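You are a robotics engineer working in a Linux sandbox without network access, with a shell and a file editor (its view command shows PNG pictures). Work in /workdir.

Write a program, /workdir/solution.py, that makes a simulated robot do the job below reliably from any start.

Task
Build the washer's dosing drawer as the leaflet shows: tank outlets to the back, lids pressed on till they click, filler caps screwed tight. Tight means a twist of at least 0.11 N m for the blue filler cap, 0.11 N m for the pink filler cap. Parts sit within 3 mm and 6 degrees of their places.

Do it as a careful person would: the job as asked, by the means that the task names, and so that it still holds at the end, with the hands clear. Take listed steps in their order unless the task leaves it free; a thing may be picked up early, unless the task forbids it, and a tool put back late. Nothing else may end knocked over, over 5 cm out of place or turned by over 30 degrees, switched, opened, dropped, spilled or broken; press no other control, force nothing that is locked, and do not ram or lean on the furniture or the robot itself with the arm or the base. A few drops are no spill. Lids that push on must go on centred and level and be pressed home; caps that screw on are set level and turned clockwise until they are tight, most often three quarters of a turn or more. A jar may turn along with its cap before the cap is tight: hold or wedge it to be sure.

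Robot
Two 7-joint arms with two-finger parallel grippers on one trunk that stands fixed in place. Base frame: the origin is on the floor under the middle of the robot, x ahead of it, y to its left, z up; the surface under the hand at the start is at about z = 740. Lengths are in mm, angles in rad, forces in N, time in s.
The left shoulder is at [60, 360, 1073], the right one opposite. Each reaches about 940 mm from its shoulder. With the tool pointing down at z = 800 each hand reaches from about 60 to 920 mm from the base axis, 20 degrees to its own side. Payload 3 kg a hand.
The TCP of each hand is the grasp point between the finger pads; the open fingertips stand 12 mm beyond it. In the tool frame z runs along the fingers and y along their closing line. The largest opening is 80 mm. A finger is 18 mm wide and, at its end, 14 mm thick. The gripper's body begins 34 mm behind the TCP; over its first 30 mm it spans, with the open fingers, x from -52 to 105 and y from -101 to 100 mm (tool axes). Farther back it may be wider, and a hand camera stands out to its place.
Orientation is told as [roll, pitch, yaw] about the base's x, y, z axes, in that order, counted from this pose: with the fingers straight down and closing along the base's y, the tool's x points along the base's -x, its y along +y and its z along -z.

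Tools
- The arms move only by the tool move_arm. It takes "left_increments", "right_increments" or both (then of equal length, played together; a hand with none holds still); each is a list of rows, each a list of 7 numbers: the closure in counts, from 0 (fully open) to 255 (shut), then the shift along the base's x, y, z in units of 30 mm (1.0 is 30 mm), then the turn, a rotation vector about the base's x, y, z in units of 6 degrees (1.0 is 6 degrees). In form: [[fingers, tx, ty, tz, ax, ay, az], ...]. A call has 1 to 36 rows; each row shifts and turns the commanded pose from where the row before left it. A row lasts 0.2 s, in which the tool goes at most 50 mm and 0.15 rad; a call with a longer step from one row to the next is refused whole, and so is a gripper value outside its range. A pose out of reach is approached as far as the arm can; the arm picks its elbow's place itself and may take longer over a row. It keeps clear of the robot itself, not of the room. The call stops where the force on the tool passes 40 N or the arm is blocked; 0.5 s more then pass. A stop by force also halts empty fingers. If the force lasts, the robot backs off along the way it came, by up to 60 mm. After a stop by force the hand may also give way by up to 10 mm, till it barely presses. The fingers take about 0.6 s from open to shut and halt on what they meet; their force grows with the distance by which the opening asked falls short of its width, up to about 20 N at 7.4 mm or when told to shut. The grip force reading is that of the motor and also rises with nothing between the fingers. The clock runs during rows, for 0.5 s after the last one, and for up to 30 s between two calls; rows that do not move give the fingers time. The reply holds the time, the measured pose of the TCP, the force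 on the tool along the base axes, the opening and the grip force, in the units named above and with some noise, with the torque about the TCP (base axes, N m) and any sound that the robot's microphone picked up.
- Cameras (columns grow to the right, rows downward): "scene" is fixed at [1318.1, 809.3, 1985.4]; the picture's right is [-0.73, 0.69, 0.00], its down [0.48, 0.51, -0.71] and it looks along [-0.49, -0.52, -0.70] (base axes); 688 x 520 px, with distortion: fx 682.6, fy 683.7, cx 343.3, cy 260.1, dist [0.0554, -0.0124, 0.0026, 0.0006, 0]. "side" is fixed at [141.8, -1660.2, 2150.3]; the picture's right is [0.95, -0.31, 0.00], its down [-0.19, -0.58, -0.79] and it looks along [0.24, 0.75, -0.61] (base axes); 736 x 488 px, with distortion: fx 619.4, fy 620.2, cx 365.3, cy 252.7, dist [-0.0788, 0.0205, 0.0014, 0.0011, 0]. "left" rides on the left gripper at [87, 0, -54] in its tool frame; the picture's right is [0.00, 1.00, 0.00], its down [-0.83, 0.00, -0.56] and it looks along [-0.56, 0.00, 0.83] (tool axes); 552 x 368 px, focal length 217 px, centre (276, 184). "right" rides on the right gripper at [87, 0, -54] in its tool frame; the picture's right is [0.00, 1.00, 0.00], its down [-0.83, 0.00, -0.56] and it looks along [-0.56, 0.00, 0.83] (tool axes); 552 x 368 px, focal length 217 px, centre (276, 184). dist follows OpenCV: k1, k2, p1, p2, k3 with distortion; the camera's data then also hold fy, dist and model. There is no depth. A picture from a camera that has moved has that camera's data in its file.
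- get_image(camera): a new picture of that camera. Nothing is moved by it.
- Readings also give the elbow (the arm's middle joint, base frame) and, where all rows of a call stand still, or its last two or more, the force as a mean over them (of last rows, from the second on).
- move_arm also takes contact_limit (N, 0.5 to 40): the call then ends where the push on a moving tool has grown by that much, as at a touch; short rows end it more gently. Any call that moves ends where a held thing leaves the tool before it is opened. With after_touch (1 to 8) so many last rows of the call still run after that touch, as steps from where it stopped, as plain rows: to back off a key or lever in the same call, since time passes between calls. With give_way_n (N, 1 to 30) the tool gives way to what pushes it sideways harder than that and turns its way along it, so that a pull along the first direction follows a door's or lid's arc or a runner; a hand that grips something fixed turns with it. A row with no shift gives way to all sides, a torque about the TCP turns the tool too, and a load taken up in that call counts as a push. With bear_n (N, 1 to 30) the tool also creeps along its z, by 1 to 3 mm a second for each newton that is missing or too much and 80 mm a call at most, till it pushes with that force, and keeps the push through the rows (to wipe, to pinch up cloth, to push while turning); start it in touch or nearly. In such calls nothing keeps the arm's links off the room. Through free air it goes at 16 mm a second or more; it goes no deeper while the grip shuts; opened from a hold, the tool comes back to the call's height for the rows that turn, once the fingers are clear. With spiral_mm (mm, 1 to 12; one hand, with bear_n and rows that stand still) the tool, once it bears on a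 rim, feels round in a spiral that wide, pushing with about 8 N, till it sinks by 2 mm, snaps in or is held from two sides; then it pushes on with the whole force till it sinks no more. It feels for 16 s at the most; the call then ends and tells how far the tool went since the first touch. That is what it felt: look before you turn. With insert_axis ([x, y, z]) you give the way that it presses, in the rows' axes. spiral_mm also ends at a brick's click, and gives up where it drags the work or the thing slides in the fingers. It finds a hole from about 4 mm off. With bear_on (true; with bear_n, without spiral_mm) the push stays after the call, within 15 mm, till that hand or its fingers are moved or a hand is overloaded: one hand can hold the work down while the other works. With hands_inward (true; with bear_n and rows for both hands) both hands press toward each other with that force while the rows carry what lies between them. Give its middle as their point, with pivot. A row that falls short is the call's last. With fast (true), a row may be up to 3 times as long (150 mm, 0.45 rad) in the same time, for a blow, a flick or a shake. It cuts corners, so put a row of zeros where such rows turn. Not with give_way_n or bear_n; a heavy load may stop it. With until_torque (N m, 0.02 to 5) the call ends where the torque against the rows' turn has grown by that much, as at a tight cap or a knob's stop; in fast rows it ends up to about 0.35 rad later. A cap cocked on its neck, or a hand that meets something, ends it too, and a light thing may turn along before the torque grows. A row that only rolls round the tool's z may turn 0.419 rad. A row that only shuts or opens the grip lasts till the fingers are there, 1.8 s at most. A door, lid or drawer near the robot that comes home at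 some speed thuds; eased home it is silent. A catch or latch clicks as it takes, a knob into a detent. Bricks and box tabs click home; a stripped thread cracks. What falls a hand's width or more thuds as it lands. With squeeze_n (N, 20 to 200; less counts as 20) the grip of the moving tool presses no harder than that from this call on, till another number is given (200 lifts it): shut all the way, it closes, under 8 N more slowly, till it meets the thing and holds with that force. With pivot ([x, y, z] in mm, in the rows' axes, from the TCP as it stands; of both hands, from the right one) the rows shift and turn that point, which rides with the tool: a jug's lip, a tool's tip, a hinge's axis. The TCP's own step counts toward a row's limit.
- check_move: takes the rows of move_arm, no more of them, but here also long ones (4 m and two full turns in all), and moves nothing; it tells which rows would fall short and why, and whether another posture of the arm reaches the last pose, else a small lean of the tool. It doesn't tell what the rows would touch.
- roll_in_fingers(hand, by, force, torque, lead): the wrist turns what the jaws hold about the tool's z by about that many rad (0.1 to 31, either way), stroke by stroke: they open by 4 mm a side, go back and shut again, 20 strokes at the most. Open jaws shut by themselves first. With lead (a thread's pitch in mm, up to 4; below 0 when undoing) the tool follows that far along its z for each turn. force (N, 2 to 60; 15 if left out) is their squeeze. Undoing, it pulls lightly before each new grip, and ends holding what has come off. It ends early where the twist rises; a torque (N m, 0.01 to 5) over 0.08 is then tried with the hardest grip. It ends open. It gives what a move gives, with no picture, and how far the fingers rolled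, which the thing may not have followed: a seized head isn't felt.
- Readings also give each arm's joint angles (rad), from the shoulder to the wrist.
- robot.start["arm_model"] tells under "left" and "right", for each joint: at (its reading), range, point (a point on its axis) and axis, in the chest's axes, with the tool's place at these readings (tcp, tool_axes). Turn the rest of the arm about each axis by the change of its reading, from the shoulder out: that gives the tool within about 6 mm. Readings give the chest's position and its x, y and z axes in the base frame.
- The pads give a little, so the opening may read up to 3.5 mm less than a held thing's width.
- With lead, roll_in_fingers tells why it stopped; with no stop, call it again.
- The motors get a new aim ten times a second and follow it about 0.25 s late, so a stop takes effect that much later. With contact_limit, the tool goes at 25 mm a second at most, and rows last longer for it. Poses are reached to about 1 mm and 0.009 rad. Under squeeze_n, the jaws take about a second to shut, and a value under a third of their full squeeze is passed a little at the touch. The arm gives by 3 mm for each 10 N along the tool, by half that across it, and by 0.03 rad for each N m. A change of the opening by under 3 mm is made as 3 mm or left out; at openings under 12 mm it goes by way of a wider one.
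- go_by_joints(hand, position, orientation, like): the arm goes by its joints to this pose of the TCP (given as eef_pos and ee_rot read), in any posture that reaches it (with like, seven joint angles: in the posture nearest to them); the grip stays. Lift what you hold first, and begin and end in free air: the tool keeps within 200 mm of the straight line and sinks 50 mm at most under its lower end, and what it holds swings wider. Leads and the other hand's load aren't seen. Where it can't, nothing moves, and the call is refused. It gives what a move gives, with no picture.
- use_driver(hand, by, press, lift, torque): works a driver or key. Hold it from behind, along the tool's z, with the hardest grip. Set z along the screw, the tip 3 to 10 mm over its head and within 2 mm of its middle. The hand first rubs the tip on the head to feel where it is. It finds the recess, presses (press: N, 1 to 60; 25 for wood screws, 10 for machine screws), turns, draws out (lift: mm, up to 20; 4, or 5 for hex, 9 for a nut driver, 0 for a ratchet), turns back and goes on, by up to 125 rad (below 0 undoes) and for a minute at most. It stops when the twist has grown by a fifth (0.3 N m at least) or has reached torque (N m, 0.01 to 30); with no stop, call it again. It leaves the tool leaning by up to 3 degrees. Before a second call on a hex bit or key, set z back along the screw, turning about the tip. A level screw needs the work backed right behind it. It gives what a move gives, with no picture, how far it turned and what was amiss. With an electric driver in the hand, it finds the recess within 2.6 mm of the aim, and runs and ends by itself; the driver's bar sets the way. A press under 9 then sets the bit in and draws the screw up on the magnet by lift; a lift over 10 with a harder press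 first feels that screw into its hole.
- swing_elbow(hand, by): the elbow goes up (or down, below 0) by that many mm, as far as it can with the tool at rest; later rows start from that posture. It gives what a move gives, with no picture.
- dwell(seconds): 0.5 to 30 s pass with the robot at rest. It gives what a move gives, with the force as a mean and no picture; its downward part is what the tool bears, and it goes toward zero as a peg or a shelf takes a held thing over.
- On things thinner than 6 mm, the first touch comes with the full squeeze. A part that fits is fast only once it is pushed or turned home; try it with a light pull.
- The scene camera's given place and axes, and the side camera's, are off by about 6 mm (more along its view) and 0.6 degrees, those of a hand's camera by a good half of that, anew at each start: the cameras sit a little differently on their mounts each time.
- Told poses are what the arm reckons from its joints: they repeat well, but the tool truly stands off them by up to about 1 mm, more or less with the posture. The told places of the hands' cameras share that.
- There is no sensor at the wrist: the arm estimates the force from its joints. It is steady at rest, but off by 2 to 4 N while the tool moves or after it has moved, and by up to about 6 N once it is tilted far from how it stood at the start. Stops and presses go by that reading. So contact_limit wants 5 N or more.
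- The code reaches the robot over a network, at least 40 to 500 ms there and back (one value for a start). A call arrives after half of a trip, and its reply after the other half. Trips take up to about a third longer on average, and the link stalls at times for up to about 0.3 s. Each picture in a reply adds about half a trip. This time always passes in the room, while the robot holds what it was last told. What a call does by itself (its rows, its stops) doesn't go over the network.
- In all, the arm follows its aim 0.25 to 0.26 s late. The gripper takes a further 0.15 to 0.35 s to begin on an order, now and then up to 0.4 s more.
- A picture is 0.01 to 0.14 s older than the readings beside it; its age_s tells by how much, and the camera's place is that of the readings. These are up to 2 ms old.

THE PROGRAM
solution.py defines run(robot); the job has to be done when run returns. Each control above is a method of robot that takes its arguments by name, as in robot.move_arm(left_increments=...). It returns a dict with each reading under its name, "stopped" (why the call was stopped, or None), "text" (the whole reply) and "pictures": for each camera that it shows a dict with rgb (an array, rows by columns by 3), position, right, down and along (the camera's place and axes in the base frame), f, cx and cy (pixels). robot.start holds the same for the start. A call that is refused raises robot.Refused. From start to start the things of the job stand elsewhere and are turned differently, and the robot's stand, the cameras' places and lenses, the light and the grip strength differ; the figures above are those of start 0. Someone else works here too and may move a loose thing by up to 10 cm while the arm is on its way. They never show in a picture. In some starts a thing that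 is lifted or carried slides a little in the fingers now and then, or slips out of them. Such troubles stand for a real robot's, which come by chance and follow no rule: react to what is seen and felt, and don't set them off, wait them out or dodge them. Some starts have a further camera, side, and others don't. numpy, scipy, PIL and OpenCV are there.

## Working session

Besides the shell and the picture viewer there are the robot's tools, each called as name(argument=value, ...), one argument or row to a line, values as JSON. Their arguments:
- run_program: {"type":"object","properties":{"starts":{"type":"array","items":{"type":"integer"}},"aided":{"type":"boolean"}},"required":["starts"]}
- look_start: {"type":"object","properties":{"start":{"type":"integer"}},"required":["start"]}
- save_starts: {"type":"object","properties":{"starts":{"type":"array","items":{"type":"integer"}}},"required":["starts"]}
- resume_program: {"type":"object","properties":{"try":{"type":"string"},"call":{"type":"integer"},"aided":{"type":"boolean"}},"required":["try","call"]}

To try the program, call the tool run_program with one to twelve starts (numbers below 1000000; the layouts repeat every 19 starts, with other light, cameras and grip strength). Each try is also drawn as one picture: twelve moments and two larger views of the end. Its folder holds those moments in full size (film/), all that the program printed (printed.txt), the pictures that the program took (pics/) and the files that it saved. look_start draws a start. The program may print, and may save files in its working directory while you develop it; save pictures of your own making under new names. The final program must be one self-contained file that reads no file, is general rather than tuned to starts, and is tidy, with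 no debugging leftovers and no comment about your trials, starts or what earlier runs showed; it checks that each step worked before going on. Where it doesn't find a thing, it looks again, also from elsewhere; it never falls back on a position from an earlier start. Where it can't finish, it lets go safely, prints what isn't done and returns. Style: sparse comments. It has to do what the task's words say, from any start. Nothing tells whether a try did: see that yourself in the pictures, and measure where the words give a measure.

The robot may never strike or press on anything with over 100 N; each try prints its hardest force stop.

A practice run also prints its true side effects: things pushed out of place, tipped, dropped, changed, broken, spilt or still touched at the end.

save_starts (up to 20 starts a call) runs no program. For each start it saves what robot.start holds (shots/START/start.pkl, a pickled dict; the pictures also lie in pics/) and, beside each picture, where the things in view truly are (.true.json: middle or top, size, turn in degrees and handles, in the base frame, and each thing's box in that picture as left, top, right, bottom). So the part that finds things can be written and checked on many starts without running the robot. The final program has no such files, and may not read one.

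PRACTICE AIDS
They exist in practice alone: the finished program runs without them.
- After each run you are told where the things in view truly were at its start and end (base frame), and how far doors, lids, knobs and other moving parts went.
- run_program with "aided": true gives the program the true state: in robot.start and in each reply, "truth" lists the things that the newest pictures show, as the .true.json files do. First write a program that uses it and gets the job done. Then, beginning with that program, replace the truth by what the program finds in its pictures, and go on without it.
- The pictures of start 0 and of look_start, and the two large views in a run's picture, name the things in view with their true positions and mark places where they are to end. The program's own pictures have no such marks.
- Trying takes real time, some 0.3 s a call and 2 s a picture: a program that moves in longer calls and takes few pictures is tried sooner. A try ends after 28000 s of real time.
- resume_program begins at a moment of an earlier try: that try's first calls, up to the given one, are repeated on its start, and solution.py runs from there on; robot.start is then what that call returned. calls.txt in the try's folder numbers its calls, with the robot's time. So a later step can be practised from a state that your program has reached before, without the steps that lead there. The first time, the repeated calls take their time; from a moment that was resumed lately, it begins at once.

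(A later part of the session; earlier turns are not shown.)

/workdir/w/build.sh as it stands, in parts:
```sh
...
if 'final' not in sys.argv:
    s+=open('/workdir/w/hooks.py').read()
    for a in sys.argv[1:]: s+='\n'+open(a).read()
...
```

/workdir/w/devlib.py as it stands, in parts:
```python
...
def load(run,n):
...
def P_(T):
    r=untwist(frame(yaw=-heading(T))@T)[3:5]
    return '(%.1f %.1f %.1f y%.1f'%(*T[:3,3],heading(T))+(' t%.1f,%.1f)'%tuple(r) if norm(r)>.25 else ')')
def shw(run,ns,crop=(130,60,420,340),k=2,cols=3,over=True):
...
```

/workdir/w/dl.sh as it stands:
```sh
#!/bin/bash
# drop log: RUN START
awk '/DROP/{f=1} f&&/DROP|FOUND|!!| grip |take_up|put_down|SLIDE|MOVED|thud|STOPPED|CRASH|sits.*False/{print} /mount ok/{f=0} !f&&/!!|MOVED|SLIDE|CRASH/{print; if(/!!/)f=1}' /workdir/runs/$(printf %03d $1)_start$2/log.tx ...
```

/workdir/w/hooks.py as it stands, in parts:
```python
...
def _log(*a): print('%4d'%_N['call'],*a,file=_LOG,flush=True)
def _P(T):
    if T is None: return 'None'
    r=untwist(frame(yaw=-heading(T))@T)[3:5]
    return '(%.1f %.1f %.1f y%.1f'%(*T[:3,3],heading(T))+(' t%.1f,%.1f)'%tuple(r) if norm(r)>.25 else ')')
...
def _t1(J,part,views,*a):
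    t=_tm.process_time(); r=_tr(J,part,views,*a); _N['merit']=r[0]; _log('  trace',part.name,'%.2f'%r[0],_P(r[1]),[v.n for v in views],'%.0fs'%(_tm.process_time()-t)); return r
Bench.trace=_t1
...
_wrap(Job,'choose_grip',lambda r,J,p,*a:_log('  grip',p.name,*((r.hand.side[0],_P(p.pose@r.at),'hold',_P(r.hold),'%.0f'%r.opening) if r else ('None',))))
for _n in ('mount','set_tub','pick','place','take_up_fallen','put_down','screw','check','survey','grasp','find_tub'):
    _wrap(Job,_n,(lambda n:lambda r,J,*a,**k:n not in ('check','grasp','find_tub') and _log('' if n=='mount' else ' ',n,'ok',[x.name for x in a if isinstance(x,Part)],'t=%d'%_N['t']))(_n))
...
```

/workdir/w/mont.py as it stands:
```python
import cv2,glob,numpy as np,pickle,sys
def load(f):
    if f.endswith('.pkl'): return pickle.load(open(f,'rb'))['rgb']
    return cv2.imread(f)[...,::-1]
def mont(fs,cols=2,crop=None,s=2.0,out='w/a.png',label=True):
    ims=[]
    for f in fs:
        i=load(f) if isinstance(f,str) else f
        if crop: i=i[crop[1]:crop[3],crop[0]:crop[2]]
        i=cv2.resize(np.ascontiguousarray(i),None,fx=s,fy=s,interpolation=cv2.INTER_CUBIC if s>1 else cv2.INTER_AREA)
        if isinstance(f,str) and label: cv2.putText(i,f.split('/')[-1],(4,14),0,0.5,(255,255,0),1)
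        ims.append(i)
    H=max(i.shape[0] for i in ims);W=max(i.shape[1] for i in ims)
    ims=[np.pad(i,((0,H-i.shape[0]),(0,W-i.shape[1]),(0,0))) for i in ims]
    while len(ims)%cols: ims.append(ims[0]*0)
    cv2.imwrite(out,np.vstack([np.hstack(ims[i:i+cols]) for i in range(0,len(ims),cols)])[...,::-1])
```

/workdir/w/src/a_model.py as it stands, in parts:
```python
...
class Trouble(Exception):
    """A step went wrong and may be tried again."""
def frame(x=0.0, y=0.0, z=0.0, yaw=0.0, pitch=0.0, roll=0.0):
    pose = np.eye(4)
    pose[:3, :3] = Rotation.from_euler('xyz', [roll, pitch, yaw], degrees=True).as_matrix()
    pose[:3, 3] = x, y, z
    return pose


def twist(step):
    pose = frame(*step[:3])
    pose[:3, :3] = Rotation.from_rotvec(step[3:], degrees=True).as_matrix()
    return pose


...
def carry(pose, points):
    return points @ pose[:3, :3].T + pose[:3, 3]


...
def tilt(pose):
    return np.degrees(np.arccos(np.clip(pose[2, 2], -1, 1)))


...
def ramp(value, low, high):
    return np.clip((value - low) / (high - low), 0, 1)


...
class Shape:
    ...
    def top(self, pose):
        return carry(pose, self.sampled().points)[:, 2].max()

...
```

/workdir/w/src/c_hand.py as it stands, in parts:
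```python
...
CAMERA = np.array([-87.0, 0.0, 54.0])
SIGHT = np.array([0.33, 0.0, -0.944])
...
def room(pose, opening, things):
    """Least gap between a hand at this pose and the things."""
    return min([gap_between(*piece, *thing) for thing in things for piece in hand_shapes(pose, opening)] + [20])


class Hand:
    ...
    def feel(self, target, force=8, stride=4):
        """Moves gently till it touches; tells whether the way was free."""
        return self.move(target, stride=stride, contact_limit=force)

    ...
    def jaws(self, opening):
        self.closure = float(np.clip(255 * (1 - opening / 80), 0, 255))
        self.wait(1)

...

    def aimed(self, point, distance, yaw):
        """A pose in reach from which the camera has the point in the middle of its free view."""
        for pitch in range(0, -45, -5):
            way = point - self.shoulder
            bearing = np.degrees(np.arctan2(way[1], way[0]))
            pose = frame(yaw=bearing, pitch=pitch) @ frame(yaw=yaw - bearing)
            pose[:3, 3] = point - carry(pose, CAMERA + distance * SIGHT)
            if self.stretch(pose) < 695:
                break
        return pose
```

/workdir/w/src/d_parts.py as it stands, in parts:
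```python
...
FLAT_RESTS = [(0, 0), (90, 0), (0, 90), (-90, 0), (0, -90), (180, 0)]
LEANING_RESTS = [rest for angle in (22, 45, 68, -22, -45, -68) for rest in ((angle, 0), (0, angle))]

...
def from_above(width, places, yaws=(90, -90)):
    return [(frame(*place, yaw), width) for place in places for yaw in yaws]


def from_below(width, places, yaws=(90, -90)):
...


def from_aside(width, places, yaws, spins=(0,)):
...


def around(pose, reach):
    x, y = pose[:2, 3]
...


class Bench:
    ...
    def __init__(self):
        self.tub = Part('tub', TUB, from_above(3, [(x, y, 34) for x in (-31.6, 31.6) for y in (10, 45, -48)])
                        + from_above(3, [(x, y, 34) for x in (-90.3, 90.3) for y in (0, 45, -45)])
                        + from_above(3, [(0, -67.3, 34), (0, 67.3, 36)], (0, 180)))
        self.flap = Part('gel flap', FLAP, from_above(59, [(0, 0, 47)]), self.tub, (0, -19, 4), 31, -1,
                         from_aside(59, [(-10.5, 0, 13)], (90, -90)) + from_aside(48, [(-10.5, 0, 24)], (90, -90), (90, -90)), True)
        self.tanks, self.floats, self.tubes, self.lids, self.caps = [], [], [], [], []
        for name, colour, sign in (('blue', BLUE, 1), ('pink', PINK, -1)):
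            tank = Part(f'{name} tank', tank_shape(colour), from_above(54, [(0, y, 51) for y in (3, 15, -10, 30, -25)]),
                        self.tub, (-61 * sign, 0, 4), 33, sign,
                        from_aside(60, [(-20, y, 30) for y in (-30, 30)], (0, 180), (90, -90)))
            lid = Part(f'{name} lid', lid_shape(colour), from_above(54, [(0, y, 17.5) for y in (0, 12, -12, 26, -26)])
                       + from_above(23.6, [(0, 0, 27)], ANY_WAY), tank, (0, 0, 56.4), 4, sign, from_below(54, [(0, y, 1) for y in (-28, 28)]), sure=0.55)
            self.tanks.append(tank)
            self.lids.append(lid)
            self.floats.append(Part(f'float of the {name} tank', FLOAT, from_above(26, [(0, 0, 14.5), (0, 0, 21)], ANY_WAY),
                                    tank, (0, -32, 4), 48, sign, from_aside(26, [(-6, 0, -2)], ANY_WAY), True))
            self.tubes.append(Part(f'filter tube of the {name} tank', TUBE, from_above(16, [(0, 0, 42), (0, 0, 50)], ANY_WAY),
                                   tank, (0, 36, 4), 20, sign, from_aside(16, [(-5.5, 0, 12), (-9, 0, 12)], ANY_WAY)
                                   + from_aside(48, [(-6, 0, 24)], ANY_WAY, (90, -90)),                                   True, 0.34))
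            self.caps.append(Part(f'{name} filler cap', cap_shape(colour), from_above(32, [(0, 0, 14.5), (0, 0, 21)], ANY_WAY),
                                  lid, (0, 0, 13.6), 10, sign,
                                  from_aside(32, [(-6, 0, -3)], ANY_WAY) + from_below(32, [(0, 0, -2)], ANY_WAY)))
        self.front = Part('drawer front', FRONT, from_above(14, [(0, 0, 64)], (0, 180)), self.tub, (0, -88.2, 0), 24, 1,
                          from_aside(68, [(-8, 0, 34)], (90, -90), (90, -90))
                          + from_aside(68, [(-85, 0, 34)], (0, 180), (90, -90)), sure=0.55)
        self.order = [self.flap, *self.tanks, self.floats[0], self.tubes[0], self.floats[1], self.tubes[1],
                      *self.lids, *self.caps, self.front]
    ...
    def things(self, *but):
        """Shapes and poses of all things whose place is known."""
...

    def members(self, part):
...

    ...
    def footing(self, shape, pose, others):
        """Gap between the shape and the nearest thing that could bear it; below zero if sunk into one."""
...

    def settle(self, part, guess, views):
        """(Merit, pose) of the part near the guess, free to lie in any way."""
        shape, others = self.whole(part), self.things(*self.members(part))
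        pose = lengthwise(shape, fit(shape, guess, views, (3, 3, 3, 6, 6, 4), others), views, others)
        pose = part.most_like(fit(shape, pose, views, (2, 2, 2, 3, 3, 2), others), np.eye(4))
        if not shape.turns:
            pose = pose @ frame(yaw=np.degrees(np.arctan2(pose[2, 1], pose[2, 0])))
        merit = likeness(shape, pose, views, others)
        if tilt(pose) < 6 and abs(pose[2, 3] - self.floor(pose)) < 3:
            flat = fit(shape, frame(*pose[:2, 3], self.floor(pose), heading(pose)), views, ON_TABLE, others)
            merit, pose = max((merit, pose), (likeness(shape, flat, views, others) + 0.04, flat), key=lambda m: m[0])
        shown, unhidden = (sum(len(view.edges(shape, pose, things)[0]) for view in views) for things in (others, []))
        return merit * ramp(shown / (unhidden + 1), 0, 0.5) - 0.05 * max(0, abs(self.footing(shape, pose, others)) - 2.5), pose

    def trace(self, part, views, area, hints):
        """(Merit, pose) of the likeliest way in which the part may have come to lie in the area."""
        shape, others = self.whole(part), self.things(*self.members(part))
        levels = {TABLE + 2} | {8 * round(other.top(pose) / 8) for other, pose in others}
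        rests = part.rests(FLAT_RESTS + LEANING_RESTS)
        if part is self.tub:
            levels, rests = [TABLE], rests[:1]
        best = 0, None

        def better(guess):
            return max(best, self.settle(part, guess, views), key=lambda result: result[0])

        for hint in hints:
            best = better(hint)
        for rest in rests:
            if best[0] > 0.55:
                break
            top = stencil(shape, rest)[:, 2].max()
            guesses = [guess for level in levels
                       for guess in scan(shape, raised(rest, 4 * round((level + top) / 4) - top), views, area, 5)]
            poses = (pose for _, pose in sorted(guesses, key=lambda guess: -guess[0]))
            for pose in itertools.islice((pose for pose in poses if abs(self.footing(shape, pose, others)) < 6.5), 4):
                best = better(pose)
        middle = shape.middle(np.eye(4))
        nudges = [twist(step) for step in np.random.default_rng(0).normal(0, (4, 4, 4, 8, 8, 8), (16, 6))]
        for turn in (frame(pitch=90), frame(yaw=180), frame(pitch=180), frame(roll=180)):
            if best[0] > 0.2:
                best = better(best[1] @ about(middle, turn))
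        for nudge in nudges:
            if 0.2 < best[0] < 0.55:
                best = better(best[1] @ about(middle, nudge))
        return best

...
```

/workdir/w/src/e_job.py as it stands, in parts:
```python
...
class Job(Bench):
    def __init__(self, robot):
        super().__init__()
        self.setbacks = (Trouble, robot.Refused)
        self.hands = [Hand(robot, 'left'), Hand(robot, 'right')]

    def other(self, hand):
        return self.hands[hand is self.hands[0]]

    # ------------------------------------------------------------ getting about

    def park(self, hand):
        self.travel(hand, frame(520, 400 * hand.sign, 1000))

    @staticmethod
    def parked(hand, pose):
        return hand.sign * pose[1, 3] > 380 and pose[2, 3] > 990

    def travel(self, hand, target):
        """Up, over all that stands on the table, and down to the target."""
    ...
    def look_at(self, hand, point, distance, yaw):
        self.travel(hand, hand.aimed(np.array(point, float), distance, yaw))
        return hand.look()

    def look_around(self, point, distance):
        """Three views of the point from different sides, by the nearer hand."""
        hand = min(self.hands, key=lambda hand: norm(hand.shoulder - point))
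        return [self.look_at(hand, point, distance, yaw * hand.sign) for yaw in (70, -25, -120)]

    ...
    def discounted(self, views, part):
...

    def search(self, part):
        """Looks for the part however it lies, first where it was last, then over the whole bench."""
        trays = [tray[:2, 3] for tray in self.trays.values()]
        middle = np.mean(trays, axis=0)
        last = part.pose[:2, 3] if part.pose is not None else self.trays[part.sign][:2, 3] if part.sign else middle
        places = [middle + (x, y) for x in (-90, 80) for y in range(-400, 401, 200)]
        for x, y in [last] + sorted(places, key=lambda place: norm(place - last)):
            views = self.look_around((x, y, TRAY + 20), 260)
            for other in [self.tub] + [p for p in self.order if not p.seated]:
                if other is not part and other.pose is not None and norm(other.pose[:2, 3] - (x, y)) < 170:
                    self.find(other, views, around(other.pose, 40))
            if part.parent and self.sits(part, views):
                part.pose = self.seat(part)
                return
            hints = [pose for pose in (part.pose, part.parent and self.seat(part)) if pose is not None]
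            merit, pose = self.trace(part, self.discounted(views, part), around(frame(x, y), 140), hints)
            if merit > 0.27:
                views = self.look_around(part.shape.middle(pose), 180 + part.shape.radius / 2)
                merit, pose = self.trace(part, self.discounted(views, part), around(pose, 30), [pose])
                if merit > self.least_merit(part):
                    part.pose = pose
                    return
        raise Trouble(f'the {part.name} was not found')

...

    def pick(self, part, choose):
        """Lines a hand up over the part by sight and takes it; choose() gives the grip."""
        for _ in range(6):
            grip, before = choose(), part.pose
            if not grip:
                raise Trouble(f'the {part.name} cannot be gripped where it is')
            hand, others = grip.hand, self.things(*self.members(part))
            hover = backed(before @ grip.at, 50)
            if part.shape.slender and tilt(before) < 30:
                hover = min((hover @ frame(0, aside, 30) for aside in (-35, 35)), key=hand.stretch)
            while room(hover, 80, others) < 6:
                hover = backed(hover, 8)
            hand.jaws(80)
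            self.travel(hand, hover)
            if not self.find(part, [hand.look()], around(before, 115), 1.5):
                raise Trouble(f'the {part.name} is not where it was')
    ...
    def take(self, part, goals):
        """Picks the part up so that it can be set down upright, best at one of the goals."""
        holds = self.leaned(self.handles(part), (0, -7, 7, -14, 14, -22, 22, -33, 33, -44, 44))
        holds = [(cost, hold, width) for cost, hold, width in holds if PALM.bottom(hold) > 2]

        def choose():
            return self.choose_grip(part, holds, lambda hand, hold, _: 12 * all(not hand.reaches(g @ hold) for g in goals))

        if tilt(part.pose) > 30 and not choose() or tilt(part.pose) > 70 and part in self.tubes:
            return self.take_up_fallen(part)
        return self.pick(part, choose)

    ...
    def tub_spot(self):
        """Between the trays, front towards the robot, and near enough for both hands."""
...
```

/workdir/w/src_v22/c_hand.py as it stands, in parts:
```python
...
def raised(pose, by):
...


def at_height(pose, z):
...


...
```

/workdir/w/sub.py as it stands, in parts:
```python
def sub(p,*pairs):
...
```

run_program(
  starts=[25,27,28],
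)

```text
start 25: the program ran to its end; ended at 927 s after 394 calls; force stops 0; side effects: none; picture: runs/036_start25/film.png
truly, at the start (base frame, mm): drawer tub middle [703.0, -103.0, 758.0], turned -164.0 degrees; blue tank middle [647.0, 153.0, 774.0], turned -79.0 degrees; filter tube middle [555.0, 304.0, 768.0], turned -79.0 degrees; level float middle [612.0, 312.0, 752.0], turned -79.0 degrees; pink tank middle [640.0, -292.0, 774.0], turned -90.0 degrees; filter tube middle [580.0, -458.0, 768.0], turned -90.0 degrees; level float middle [637.0, -454.0, 752.0], turned -90.0 degrees; gel flap middle [758.0, -310.0, 768.0], turned -90.0 degrees; drawer front middle [754.0, 254.0, 779.0], turned -79.0 degrees; blue tank lid middle [623.0, 236.0, 755.0], turned -79.0 degrees; blue filler cap middle [674.0, 324.0, 751.0], turned -79.0 degrees; pink tank lid middle [633.0, -378.0, 755.0], turned -90.0 degrees; pink filler cap middle [700.0, -454.0, 751.0], turned -90.0 degrees; detergent parts tray middle [666.0, 237.0, 746.0], turned -79.0 degrees; softener parts tray middle [675.0, -370.0, 748.0], turned -90.0 degrees
truly, at the end (base frame, mm): drawer tub middle [607.0, -64.0, 758.0], turned -89.0 degrees; blue tank middle [618.0, -2.0, 774.0], turned -89.0 degrees; filter tube middle [555.0, 304.0, 768.0], turned -79.0 degrees; level float middle [612.0, 312.0, 752.0], turned -79.0 degrees; pink tank middle [635.0, 171.0, 774.0], turned 102.0 degrees; filter tube middle [580.0, -458.0, 768.0], turned -90.0 degrees; level float middle [637.0, -454.0, 752.0], turned -90.0 degrees; gel flap middle [667.0, -125.0, 779.0], turned 47.0 degrees; drawer front middle [754.0, 254.0, 779.0], turned -79.0 degrees; blue tank lid middle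 [623.0, 236.0, 755.0], turned -79.0 degrees; blue filler cap middle [674.0, 324.0, 751.0], turned -79.0 degrees; pink tank lid middle [633.0, -378.0, 755.0], turned -90.0 degrees; pink filler cap middle [700.0, -454.0, 751.0], turned -90.0 degrees; softener parts tray middle [675.0, -370.0, 748.0], turned -90.0 degrees; detergent parts tray middle [666.0, 237.0, 746.0], turned -79.0 degrees
Setback: the gel flap slipped out of the fingers.
Setback: the gel flap cannot be gripped where it is.
Setback: the gel flap cannot be gripped where it is.
Setback: the gel flap cannot be gripped where it is.
Setback: the gel flap cannot be gripped where it is.
Setback: the pink tank slipped out of the fingers.
Setback: the place of the pink tank is out of reach.
Setback: the pink tank cannot be gripped where it is.
Setback: the pink tank cannot be gripped where it is.
Setback: the pink tank cannot be gripped where it is.
Setback: the pink tank cannot be gripped where it is.
Setback: the pink tank does not go in.
Stopping: too many setbacks.
Not done: pink tank, float of the blue tank, filter tube of the blue tank, float of the pink tank, filter tube of the pink tank, blue lid, pink lid, blue filler cap, pink filler cap, drawer front
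t 926.7 calls 394 pics 115 cpu 316

start 27: the program ran to its end; ended at 1529 s after 630 calls; force stops 0; side effects: none; picture: runs/036_start27/film.png
truly, at the start (base frame, mm): drawer tub middle [781.0, 114.0, 758.0], turned 93.0 degrees; blue tank middle [814.0, 310.0, 774.0], turned -73.0 degrees; filter tube middle [708.0, 452.0, 768.0], turned -73.0 degrees; level float middle [764.0, 464.0, 752.0], turned -73.0 degrees; pink tank middle [739.0, -134.0, 774.0], turned -80.0 degrees; filter tube middle [710.0, -308.0, 768.0], turned -80.0 degrees; level float middle [765.0, -294.0, 752.0], turned -80.0 degrees; gel flap middle [858.0, -130.0, 768.0], turned -80.0 degrees; drawer front middle [911.0, 420.0, 779.0], turned -73.0 degrees; blue tank lid middle [782.0, 390.0, 755.0], turned -73.0 degrees; blue filler cap middle [824.0, 482.0, 751.0], turned -73.0 degrees; pink tank lid middle [747.0, -220.0, 755.0], turned -80.0 degrees; pink filler cap middle [827.0, -283.0, 751.0], turned -80.0 degrees; softener parts tray middle [787.0, -205.0, 748.0], turned -80.0 degrees
truly, at the end (base frame, mm): drawer tub middle [696.0, 93.0, 758.0], turned -91.0 degrees; blue tank middle [709.0, 154.0, 774.0], turned -90.0 degrees; pink tank middle [707.0, 32.0, 774.0], turned -90.0 degrees; gel flap middle [682.0, 94.0, 768.0], turned 89.0 degrees; drawer front middle [911.0, 402.0, 762.0], turned -74.0 degrees; blue tank lid middle [702.0, 154.0, 811.0], turned -90.0 degrees; blue filler cap middle [702.0, 154.0, 820.0], turned -53.0 degrees; pink tank lid middle [700.0, 32.0, 811.0], turned -90.0 degrees; pink filler cap middle [700.0, 32.0, 820.0], turned 97.0 degrees; detergent parts tray middle [827.0, 395.0, 746.0], turned -73.0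 degrees; softener parts tray middle [787.0, -205.0, 748.0], turned -80.0 degrees
truly, parts that move: green mailer left inner wall turns from 90 (shut) to 0 (open) degrees: 0 at the start, 0 to 0 on the way, 0 at the end; green mailer front wall turns from 90 (shut) to 0 (open) degrees: 0 at the start, 0 to 0 on the way, 0 at the end; green mailer right outer wall turns from 90 (shut) to 0 (open) degrees: -0 at the start, -0 to -0 on the way, -0 at the end
Setback: the gel flap slipped out of the fingers.
Setback: the pink tank slipped out of the fingers.
Setback: the filter tube of the blue tank slipped out of the fingers.
Setback: the place of the filter tube of the blue tank is out of reach.
Setback: the blue lid slipped out of the fingers.
Setback: the blue filler cap slipped out of the fingers.
Setback: the blue filler cap is not properly between the fingers.
Setback: the pink filler cap slipped out of the fingers.
Setback: the drawer front slipped out of the fingers.
Setback: the drawer front cannot be gripped where it is.
Setback: the drawer front cannot be gripped where it is.
Setback: the drawer front cannot be gripped where it is.
Setback: the drawer front cannot be gripped where it is.
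The drawer is built.
t 1528.7 calls 630 pics 153 cpu 769

start 28: the program ran to its end; ended at 695 s after 330 calls; force stops 0; side effects: none; picture: runs/036_start28/film.png
truly, at the start (base frame, mm): drawer tub middle [659.0, -44.0, 758.0], turned -172.0 degrees; blue tank middle [631.0, 195.0, 774.0], turned -100.0 degrees; filter tube middle [600.0, 369.0, 768.0], turned -100.0 degrees; level float middle [655.0, 355.0, 752.0], turned -100.0 degrees; pink tank middle [630.0, -237.0, 774.0], turned -93.0 degrees; filter tube middle [562.0, -400.0, 768.0], turned -93.0 degrees; level float middle [620.0, -399.0, 752.0], turned -93.0 degrees; gel flap middle [747.0, -260.0, 768.0], turned -93.0 degrees; drawer front middle [767.0, 251.0, 779.0], turned -100.0 degrees; blue tank lid middle [638.0, 281.0, 755.0], turned -100.0 degrees; blue filler cap middle [717.0, 345.0, 751.0], turned -100.0 degrees; pink tank lid middle [619.0, -323.0, 755.0], turned -93.0 degrees; pink filler cap middle [682.0, -402.0, 751.0], turned -93.0 degrees; detergent parts tray middle [678.0, 266.0, 746.0], turned -100.0 degrees; softener parts tray middle [661.0, -317.0, 748.0], turned -93.0 degrees
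truly, at the end (base frame, mm): drawer tub middle [605.0, -25.0, 758.0], turned -90.0 degrees; blue tank middle [617.0, 36.0, 774.0], turned -89.0 degrees; filter tube middle [646.0, 37.0, 772.0], turned -128.0 degrees; level float middle [578.0, 35.0, 756.0], turned -141.0 degrees; pink tank middle [618.0, -86.0, 774.0], turned -89.0 degrees; filter tube middle [646.0, -85.0, 772.0], turned -15.0 degrees; level float middle [578.0, -86.0, 756.0], turned -78.0 degrees; gel flap middle [591.0, -24.0, 768.0], turned -90.0 degrees; drawer front middle [521.0, -25.0, 776.0], turned -90.0 degrees; blue tank lid middle [610.0, 36.0, 811.0], turned -89.0 degrees; blue filler cap middle [610.0, 36.0, 820.0], turned 62.0 degrees; pink tank lid middle [610.0, -86.0, 811.0], turned -90.0 degrees; pink filler cap middle [610.0, -86.0, 821.0], turned 76.0 degrees; softener parts tray middle [661.0, -317.0, 748.0], turned -93.0 degrees; detergent parts tray middle [678.0, 266.0, 746.0], turned -100.0 degrees
truly, parts that move: green mailer front wall turns from 90 (shut) to 0 (open) degrees: 0 at the start, 0 to 0 on the way, 0 at the end; green mailer right front ear turns from 90 (shut) to 0 (open) degrees: -0 at the start, -0 to -0 on the way, -0 at the end
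Setback: the blue filler cap slipped out of the fingers.
The drawer is built.
t 695.1 calls 330 pics 73 cpu 118
```

```bash
cd /workdir; w/dl.sh 36 25 135 | head -48; echo ======; w/dl.sh 36 27 135 | head -70
```

```text
 55 DROP gel flap (635.9 -134.0 828.1 y90.0)
 70 sits gel flap False [-0.3 -1.6 -0.1 0.5 -0. -0.1] 0.06
 76 sits gel flap False
 82 FOUND gel flap (635.3 -104.1 767.8 y-89.9 t-0.2,46.7) 0.50
 82 grip gel flap None
 82 grip gel flap None
 82 !! pick the gel flap cannot be gripped where it is
 94 sits gel flap False [-1. -1.4 -0.7 0.5 -0.3 -0.2] 0.05
 100 FOUND gel flap (636.1 -105.3 767.4 y89.9 t0.2,-46.3) 0.48
 100 grip gel flap None
 100 grip gel flap None
 100 !! pick the gel flap cannot be gripped where it is
 112 sits gel flap False [ 1. -0.2 -2.6 0.1 0.2 -0.1] 0.05
 124 sits gel flap False [ 1.4 1.3 -1.9 -0.5 0.4 -0.3] 0.09
 130 FOUND gel flap (635.7 -99.0 771.5 y-89.7 t0.0,47.5) 0.44
 130 grip gel flap None
 130 grip gel flap None
 130 !! pick the gel flap cannot be gripped where it is
 142 sits gel flap False [ 0.5 0.5 -0.8 -0.2 0.2 0.1] 0.04
 154 sits gel flap False
 160 FOUND gel flap (635.8 -99.2 771.1 y-89.6 t-0.0,47.0) 0.45
 160 grip gel flap None
 160 grip gel flap None
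 160 !! pick the gel flap cannot be gripped where it is
 166 !! SKIP gel flap
 166 grip blue tank l (643.9 152.7 795.0 y11.2) hold (0.0 3.0 51.0 y90.0) 68
 189 MOVED pink tank [7.8 5.5 0. ]
 198 DROP pink tank (618.0 -153.2 837.7 y-89.5)
 213 sits pink tank False
 219 FOUND pink tank (609.0 -227.6 785.3 y-120.9 t-7.4,98.2) 0.66
 219 grip pink tank None
 219 grip pink tank r (566.0 -243.2 805.0 y-27.5 t8.5,-10.6) hold (-21.9 -33.1 30.0 y105.0 t-90.0,-0.0) 74
 230 SLIDE pink tank (25.7 30.0 -29.6 y-105.1 t-23.4,86.9) -> (26.9 30.3 -31.0 y-104.9 t-22.8,86.1)
 241 take_up_fallen ok ['pink tank'] t=627
 241 !! place the place of the pink tank is out of reach
 248 put_down ok [] t=644
 256 sits pink tank False [ 0.6 0.1 1.4 -0.2 0.8 -0.3] 0.21
 262 FOUND pink tank (645.0 171.7 804.8 y46.0 t-83.0,159.3) 0.87
 262 grip pink tank None
 262 grip pink tank None
 262 !! pick the pink tank cannot be gripped where it is
 274 sits pink tank False [ 0.8 -0.4 1.5 0.2 0.9 0.4] 0.20
 280 FOUND pink tank (645.1 171.9 804.3 y45.4 t-83.8,158.8) 0.78
 280 grip pink tank None
 280 grip pink tank None
 280 !! pick the pink tank cannot be gripped where it is
 292 sits pink tank False [ 0.7 -0.3 1.8 0.2 0.9 0.3] 0.20
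 298 FOUND pink tank (645.0 171.6 804.9 y58.2 t-65.5,167.2) 0.87
======
 57 DROP gel flap (809.6 -69.3 827.2 y-82.1)
 72 sits gel flap False [-0.3 1. -1.9 -0.3 -0.1 0.3] 0.05
 78 FOUND gel flap (809.6 -61.5 750.4 y-82.7 t1.6,-21.4) 0.77
 78 grip gel flap l (803.1 -44.3 795.7 y-170.0 t21.7,14.9) hold (0.0 -2.9 48.8 y-90.0 t0.0,14.0) 73
 124 DROP pink tank (717.7 -62.5 828.4 y-83.8)
 139 sits pink tank False
 145 FOUND pink tank (713.9 -46.6 740.0 y-88.6) 0.78
 145 grip pink tank r (716.9 -46.5 791.0 y1.4) hold (0.0 3.0 51.0 y90.0) 61
 189 DROP tube blue tank (714.5 397.0 827.2 y-5.3 t-0.1,0.3)
 204 sits tube blue tank False [-0.5 0. -1. -0. -0.2 -0. ] 0.02
 210 FOUND tube blue tank (659.7 389.6 749.0 y8.9 t-0.0,-89.8) 0.64
 210 grip tube blue tank l (607.5 381.4 757.5 y-171.1 t-0.0,45.8) hold (8.3 -0.0 52.9 y180.0 t0.0,-44.0) 30
 210 grip tube blue tank l (647.8 387.8 754.5 y-171.1) hold (5.5 -0.0 12.0 y180.0 t0.0,-90.0) 30
 221 SLIDE tube blue tank (-12.4 0.0 -5.8 y-180.0 t-0.0,-90.1) -> (-12.3 0.4 -4.9 y-179.8 t-0.0,-90.2)
 232 take_up_fallen ok ['tube blue tank'] t=453
 232 !! place the place of the tube blue tank is out of reach
 239 put_down ok [] t=469
 247 sits tube blue tank False [ 0.5 0. -1.3 0. 0.2 0. ] 0.05
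 253 FOUND tube blue tank (680.7 -132.0 744.0 y25.3) 0.47
 253 grip tube blue tank l (679.3 -131.5 787.0 y-19.7 t-0.0,-7.0) hold (-1.0 1.0 43.0 y-45.0 t0.0,-7.0) 30
 316 DROP blue lid (782.8 390.9 799.7 y-73.4)
 331 sits blue lid False
 337 FOUND blue lid (782.5 390.4 744.0 y-73.4) 0.74
 337 grip blue lid l (782.5 390.4 761.5 y16.6) hold (0.0 0.0 17.5 y90.0) 68
 390 DROP blue cap (718.8 208.2 834.6 y-37.5 t-0.2,0.2)
 405 sits blue cap False
 411 FOUND blue cap (718.0 208.2 740.0 y-84.1) 0.62
 411 grip blue cap l (719.1 214.7 764.0 y80.9 t0.0,33.0) hold (-6.3 1.7 24.0 y165.0 t0.0,33.0) 46
 418 !! grasp the blue cap is not properly between the fingers
 431 sits blue cap False
 437 FOUND blue cap (717.5 202.0 740.0 y-78.1) 0.62
 437 grip blue cap l (717.9 208.5 764.0 y86.9 t-0.0,33.0) hold (-6.3 1.7 24.0 y165.0 t0.0,33.0) 46
 478 DROP pink cap (768.3 -136.9 840.0 y-13.7 t-0.2,0.2)
 479 heard: thud
 493 sits pink cap False [ 0.7 1.4 -2.5 -0.2 -0.6 -0. ] 0.28
 499 FOUND pink cap (767.9 -137.4 744.0 y-26.2) 0.64
 499 grip pink cap r (767.9 -137.4 758.5 y18.8) hold (0.0 0.0 14.5 y45.0) 46
 540 DROP drawer front (869.8 393.2 840.8 y-74.4 t13.8,0.1)
 555 sits drawer front False
 563 FOUND drawer front (878.5 393.2 760.6 y-73.5 t-88.4,0.4) 0.51
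 563 grip drawer front None
 563 grip drawer front None
 563 !! pick the drawer front cannot be gripped where it is
 575 sits drawer front False [-302.1 262. 20.1 -87.8 -13.1 13.6] 0.50
 582 FOUND drawer front (878.9 393.5 760.9 y-73.6 t-88.5,0.4) 0.50
 582 grip drawer front None
 582 grip drawer front None
 582 !! pick the drawer front cannot be gripped where it is
 594 sits drawer front False [-302.5 262.4 20.3 -87.9 -13. 13.6] 0.49
 601 FOUND drawer front (878.6 393.4 761.1 y-73.2 t-88.7,0.7) 0.50
 601 grip drawer front None
 601 grip drawer front None
 601 !! pick the drawer front cannot be gripped where it is
 613 sits drawer front False [-302.4 262.1 20.2 -87.8 -13. 13.9] 0.50
 620 FOUND drawer front (878.5 393.5 760.6 y-73.6 t-88.5,0.1) 0.49
 620 grip drawer front None
 620 grip drawer front None
 620 !! pick the drawer front cannot be gripped where it is
 626 !! SKIP drawer front
```

```bash
cd /workdir; export OMP_NUM_THREADS=1; grep -n "pic\|trace" runs/036_start25/log.txt | awk '$2>=205 && $2<=262' | cut -c1-110; grep -B3 "FOUND drawer front" runs/036_start27/log.txt | head -4 | cut -c1-110; python3 - <<'E'
exec(open('/workdir/w/devlib.py').read())
import re
L=open('/workdir/runs/036_start25/log.txt').read().splitlines()
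ns=[int(re.search(r'pic (\d+)',l).group(1)) for l in L if ' pic ' in l and 214<=int(l[:4])<=262]
print(ns)
shw((36,25),ns[:9],(60,0,500,340),1,3,True)
E
```

```text
173: 209    pic 66 r (617.9 -153.9 955.1 y-70.4 t-0.1,0.2)
174: 211    pic 67 r (619.5 -151.9 955.3 y25.2)
175: 213    pic 68 r (617.2 -152.3 955.4 y120.1)
179: 213   trace pink tank 0.59 (607.6 -228.4 785.8 y-121.5 t-7.9,95.4) [66, 67, 68] 10s
180: 215    pic 69 r (597.7 -269.6 936.0 y-70.3 t0.2,-0.1)
181: 217    pic 70 r (607.6 -249.1 936.4 y25.3 t-0.3,-0.1)
182: 219    pic 71 r (586.6 -243.7 935.7 y120.0)
183: 219   trace pink tank 0.66 (609.0 -227.6 785.3 y-120.9 t-7.4,98.2) [69, 70, 71] 1s
187: 222    pic 72 r (562.3 -248.7 853.9 y-27.8 t8.7,-10.5)
191: 227    pic 73 r (568.3 -242.5 805.0 y-27.2 t8.8,-10.6)
192: 227   pick ok ['pink tank'] t=598
193: 230    pic 74 r (640.5 -21.4 972.1 y135.4 t-35.6,-35.3)
195: 233    pic 75 l (611.9 83.7 1023.4 y-11.0 t-48.8,-8.7)
198: 237    pic 76 l (612.7 47.9 989.8 y-13.3 t-49.0,-10.5)
204: 252    pic 77 l (641.0 171.3 956.1 y70.3 t0.5,0.1)
205: 254    pic 78 l (642.4 172.4 955.9 y-25.3)
206: 256    pic 79 l (640.8 171.2 956.4 y-120.0)
213: 256   trace pink tank 0.79 (645.5 171.9 804.1 y130.9 t46.1,173.3) [77, 78, 79] 2s
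214: 258    pic 80 l (650.2 185.3 927.5 y70.6 t-0.3,-0.1)
215: 260    pic 81 l (658.9 166.1 927.3 y-25.1)
216: 262    pic 82 l (637.5 160.3 927.6 y-120.2 t0.3,-0.1)
217: 262   trace pink tank 0.87 (645.0 171.7 804.8 y46.0 t-83.0,159.3) [80, 81, 82] 2s
221: 262 !! pick Trouble the pink tank cannot be gripped where it is
 561    pic 133 l (879.8 396.5 920.3 y-25.2 t6.7,-13.0)
 563    pic 134 l (864.5 390.9 917.0 y-119.9 t12.7,8.3)
 563   trace drawer front 0.51 (878.5 393.2 760.6 y-73.5 t-88.4,0.4) [132, 133, 134] 65s
 563  FOUND drawer front (878.5 393.2 760.6 y-73.5 t-88.4,0.4) 0.51
[69, 70, 71, 72, 73, 74, 75, 76, 77, 78, 79, 80, 81, 82]
```

View /workdir/w/a.png

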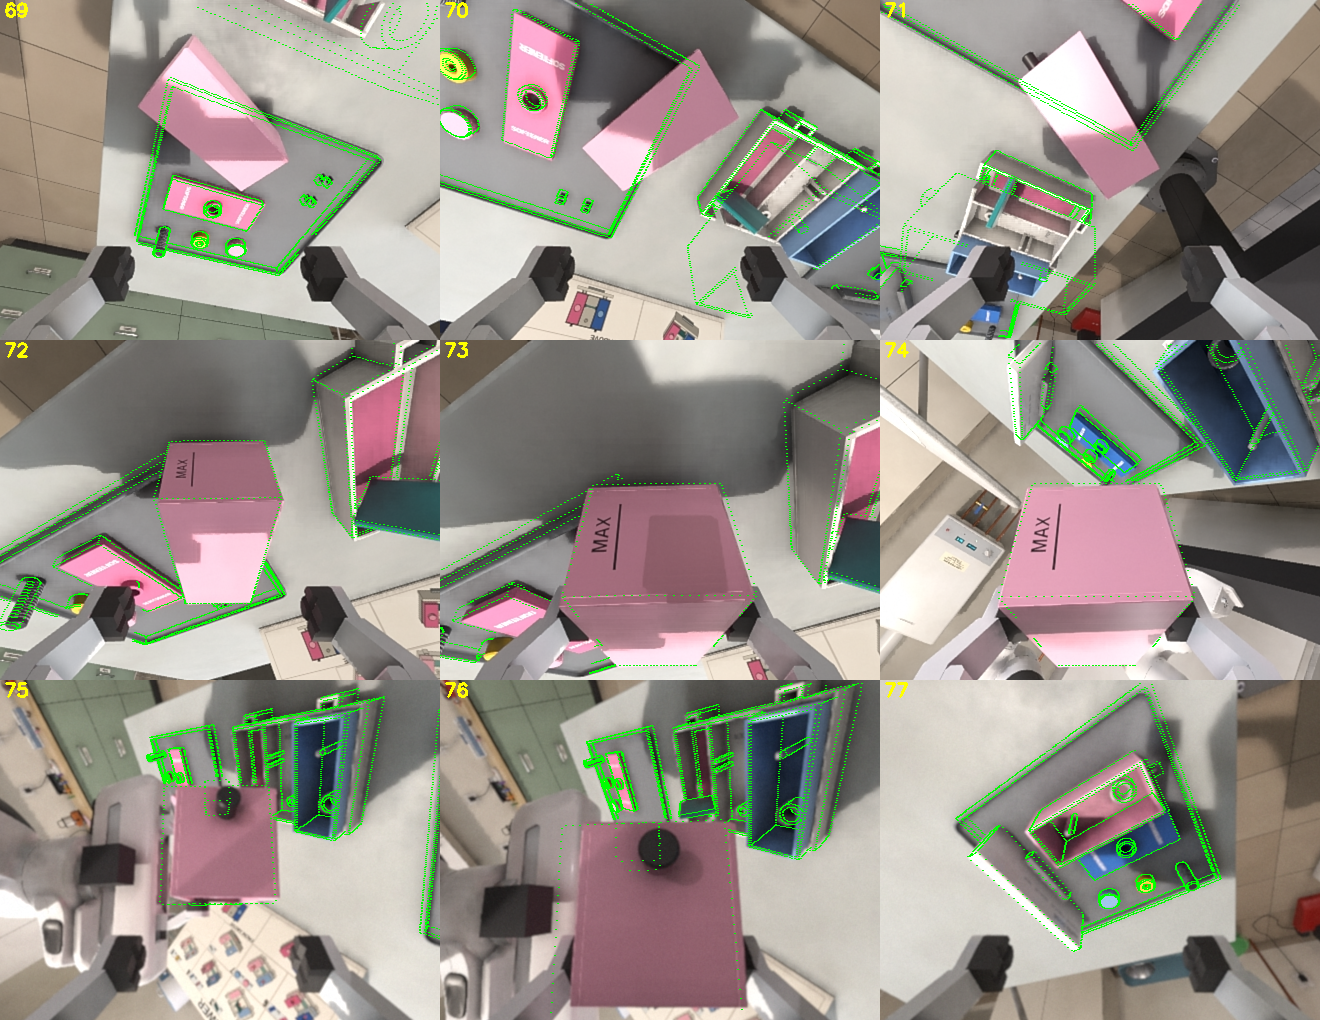

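```bash
cd /workdir; export OMP_NUM_THREADS=1; python3 - <<'E'
exec(open('/workdir/w/devlib.py').read())
shw((36,25),[77,80,81,((36,27),132),133,134],(60,0,500,340),1,3,False)
J,h,v=load((36,25),80); vs=[load((36,25),n)[2] for n in (80,81,82)]
t=J.tanks[1]; print(P_(t.pose))
for g in (t.pose,frame(645.0,171.7,804.8,46)@twist(np.r_[0,0,0,-83,159.3,0])):
    m,T=J.settle(t,g,vs); print(m,P_(T))
vs=J.discounted(vs,t)
J,h,v=load((36,25),77)
for g in (t.pose,J.tanks[1].pose):
    m,T=J.settle(t,g,vs); print(m,P_(T))
E
```

```text
(641.0 171.7 744.0 y101.2)
0.7797252599200419 (645.1 171.8 744.0 y101.0)
0.9031254075420643 (645.0 171.7 804.7 y34.9 t-98.0,150.5)
0.0 (641.0 171.7 744.0 y101.2)
0.0 (641.0 171.7 744.0 y101.2)
```

View /workdir/w/a.png

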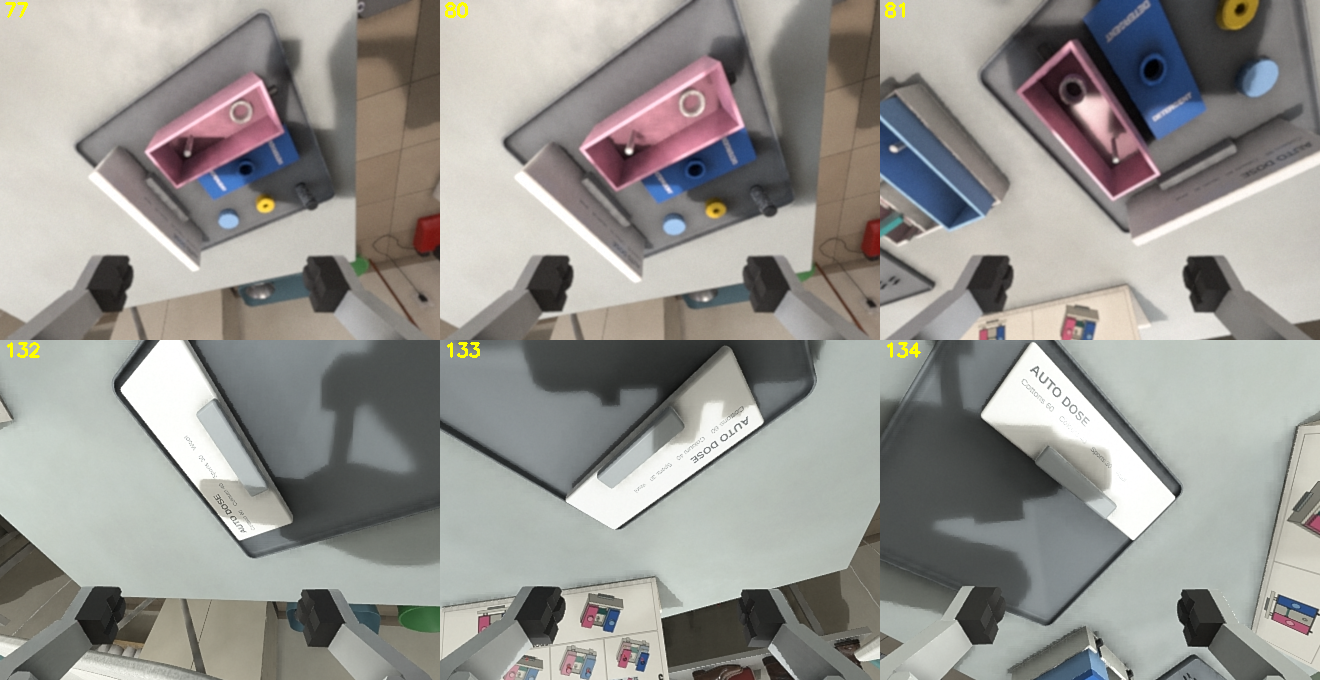

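```bash
cd /workdir; export OMP_NUM_THREADS=1; python3 - <<'E'
exec(open('/workdir/w/sub.py').read())
sub('src/c_hand.py',(("    def aimed(","        for pitch in"),'''    def aimed(self, point, offset, yaw):
        """A pose that brings this offset from the TCP to the point, leaning as far as the reach asks."""
'''),("point - carry(pose, CAMERA + distance * SIGHT)","point - carry(pose, offset)"))
sub('src/e_job.py',("hand.aimed(np.array(point, float), distance, yaw)","hand.aimed(np.array(point, float), CAMERA + distance * SIGHT, yaw)"),
("        hand = min(self.hands, key=lambda hand: norm(hand.shoulder - point))\n","        hand = self.nearest(point)\n"),
("    # ------------------------------------------------------------ getting about\n","""    def nearest(self, point):
        return min(self.hands, key=lambda hand: norm(hand.shoulder - point))

    # ------------------------------------------------------------ getting about
"""),
("        self.hands = [Hand(robot, 'left'), Hand(robot, 'right')]\n","        self.hands = [Hand(robot, 'left'), Hand(robot, 'right')]\n        self.dice = np.random.default_rng(0)\n"),
("""            if not grip:
                raise Trouble(f'the {part.name} cannot be gripped where it is')
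""","""            if not grip:
                self.drag(part)
                raise Trouble(f'the {part.name} could not be gripped where it was')
"""),
("    def pick(self, part, choose):",'''    def drag(self, part):
        """Draws a part that offers no grip a little way along under the fingertips."""
        middle = part.shape.middle(part.pose)
        hand = self.nearest(middle)
        aim = (self.trays[hand.sign] if part.parent else self.tub_spot())[:2, 3] + self.dice.uniform((-70, -50), (-10, 50))
        way = frame(*(aim - middle[:2]) * 60 / norm(aim - middle[:2]))
        others = self.things(*self.members(part))
        poses = [hand.aimed(middle, np.array([0, 0, -12]), yaw * hand.sign) for yaw in range(-120, 60, 30)]
        pose = max(poses, key=lambda pose: room(pose, 0, others))
        hand.jaws(0)
        self.travel(hand, at_height(pose, part.shape.top(part.pose) + 35))
        hand.feel(pose, 7, 3)
        hand.feel(way @ raised(hand.goal, -2), 15, 4)
        part.pose = way @ part.pose

    def pick(self, part, choose):'''),
("if tilt(part.pose) > 30 and not choose() or tilt(part.pose) > 70 and part in self.tubes:","if (tilt(part.pose) > 70 and part in self.tubes) or (tilt(part.pose) > 30 and not choose()):"))
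sub('src/d_parts.py',("from_above(59, [(0, 0, 47)]), self.tub, (0, -19, 4), 31, -1,\n","from_above(59, [(0, 0, 47)])\n                         + from_above(6, [(x, 0, 41) for x in (0, -18, 18)], (0, 180)), self.tub, (0, -19, 4), 31, -1,\n"),
("from_aside(60, [(-20, y, 30) for y in (-30, 30)], (0, 180), (90, -90)))","from_aside(60, [(-20, y, 30) for y in (-30, 30)], (0, 180), (90, -90))\n                        + from_below(54, [(0, y, 7) for y in (-30, 30)]))"),
(",                                   True, 0.34",", True, 0.34"),
('''"""(Merit, pose) of the part near the guess, free to lie in any way."""''','''"""The match of the part near the guess, free to lie in any way."""'''),
(("        return merit * ramp(shown","    def trace("),"""        merit = merit * ramp(shown / (unhidden + 1), 0, 0.5) - 0.05 * max(0, abs(self.footing(shape, pose, others)) - 2.5)
        return Match(max(0, merit - 0.2) * shown ** 0.6, merit, pose)

"""),
('''"""(Merit, pose) of the likeliest way in which the part may have come to lie in the area."""''','''"""The likeliest way in which the part may have come to lie in the area."""'''),
("best = 0, None","best = Match(0, 0, None)"),("key=lambda result: result[0])","key=lambda match: match.evidence)"),
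("if best[0] > 0.55:","if best.merit > 0.55:"),("if best[0] > 0.2:","if best.evidence:"),("if 0.2 < best[0] < 0.55:","if best.evidence and best.merit < 0.55:"),("best[1] @","best.pose @"),
("LEANING_RESTS = [","Match = namedtuple('Match', 'evidence merit pose')\nLEANING_RESTS = ["))
sub('src/e_job.py',("            merit, pose = self.trace(part, self.discounted(views, part), around(frame","            _, merit, pose = self.trace(part, self.discounted(views, part), around(frame"),
("                merit, pose = self.trace(part, self.discounted(views, part), around(pose","                _, merit, pose = self.trace(part, self.discounted(views, part), around(pose"))
sub('hooks.py',("_N['merit']=r[0]; _log('  trace',part.name,'%.2f'%r[0],_P(r[1])","_N['merit']=r[1]; _log('  trace',part.name,'%.2f'%r[1],_P(r[2])"),("'check','survey'","'check','drag','survey'"))
E
sed -i 's/take_up|put_down/take_up|put_down|drag/' w/dl.sh; cat /tmp/t2.py; cat /tmp/r9.py
```

```text
exec(open('/workdir/w/devlib.py').read())
J,h,v=load((25,0),53)
for p in J.order:
    if not p.seated: p.pose=None
class Done(Exception): pass
def pick(part,choose):
    t=time.time(); g=choose()
    if not g: print('   no grip'); raise Done
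    c,steps=J.relay(part,g.hand,g.hold,g.width)
    print('  ',g.hand.side[0],P_(part.pose@g.at),'w',g.width,'| steps',[(s[0].hand.side[0],P_(s[1]@s[0].hold),s[0].width) for s in steps],'%.1fs'%(time.time()-t)); raise Done
J.pick=pick
J.flap.seated=False; J.flap.pose=None; J.tanks[1].seated=False; J.tanks[1].pose=None
for part in (J.flap,J.tanks[1],J.floats[1],J.tubes[1],J.lids[1],J.caps[1],J.front):
    for ang in FLAT_RESTS[1:]:
        for rest in part.rests([ang]):
            part.pose=frame(620,280,744,30)@rest
            print(part.name,ang,end='')
            try: J.take(part,J.goals(part))
            except Done: pass
    part.pose=None
exec(open('/workdir/w/devlib.py').read())
import re,sys
def sets(run):
    for l in open(rundir(run)+'/log.txt'):
        if ' trace ' in l:
            m=re.search(r'trace (.*?) (-?\d\.\d\d) (\(.*\)) \[(\d+), (\d+), (\d+)\]',l)
            yield m.group(1),m.group(2),m.group(3),[int(x) for x in m.groups()[3:]]
if __name__=='__main__':
  for run in eval(sys.argv[1]):
    seen={}
    for name,mer,ps,ns in sets(run):
        seen[name]=seen.get(name,0)+1
        if seen[name]>(2 if 'front' in name else 4): continue
        L=[load(run,n) for n in ns]; J=L[-1][0]; views=[l[2] for l in L]; part=[p for p in J.parts if p.name==name][0]
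        c=np.mean([carry(v.tool,CAMERA+(v.tool[2,3]+54-764)/.944*SIGHT) for v in views],0)
        J.find(J.tub,views,around(J.tub.pose,40))
        t=time.time(); m,p=J.trace(part,J.discounted(views,part),around(frame(*c[:2]),140),[part.pose,J.seat(part)])
        print(run[1],ns[0],name[-14:],'old',mer,ps,'new %.2f'%m,p is not None and P_(p),'%.0fs'%(time.time()-t),flush=True)
```

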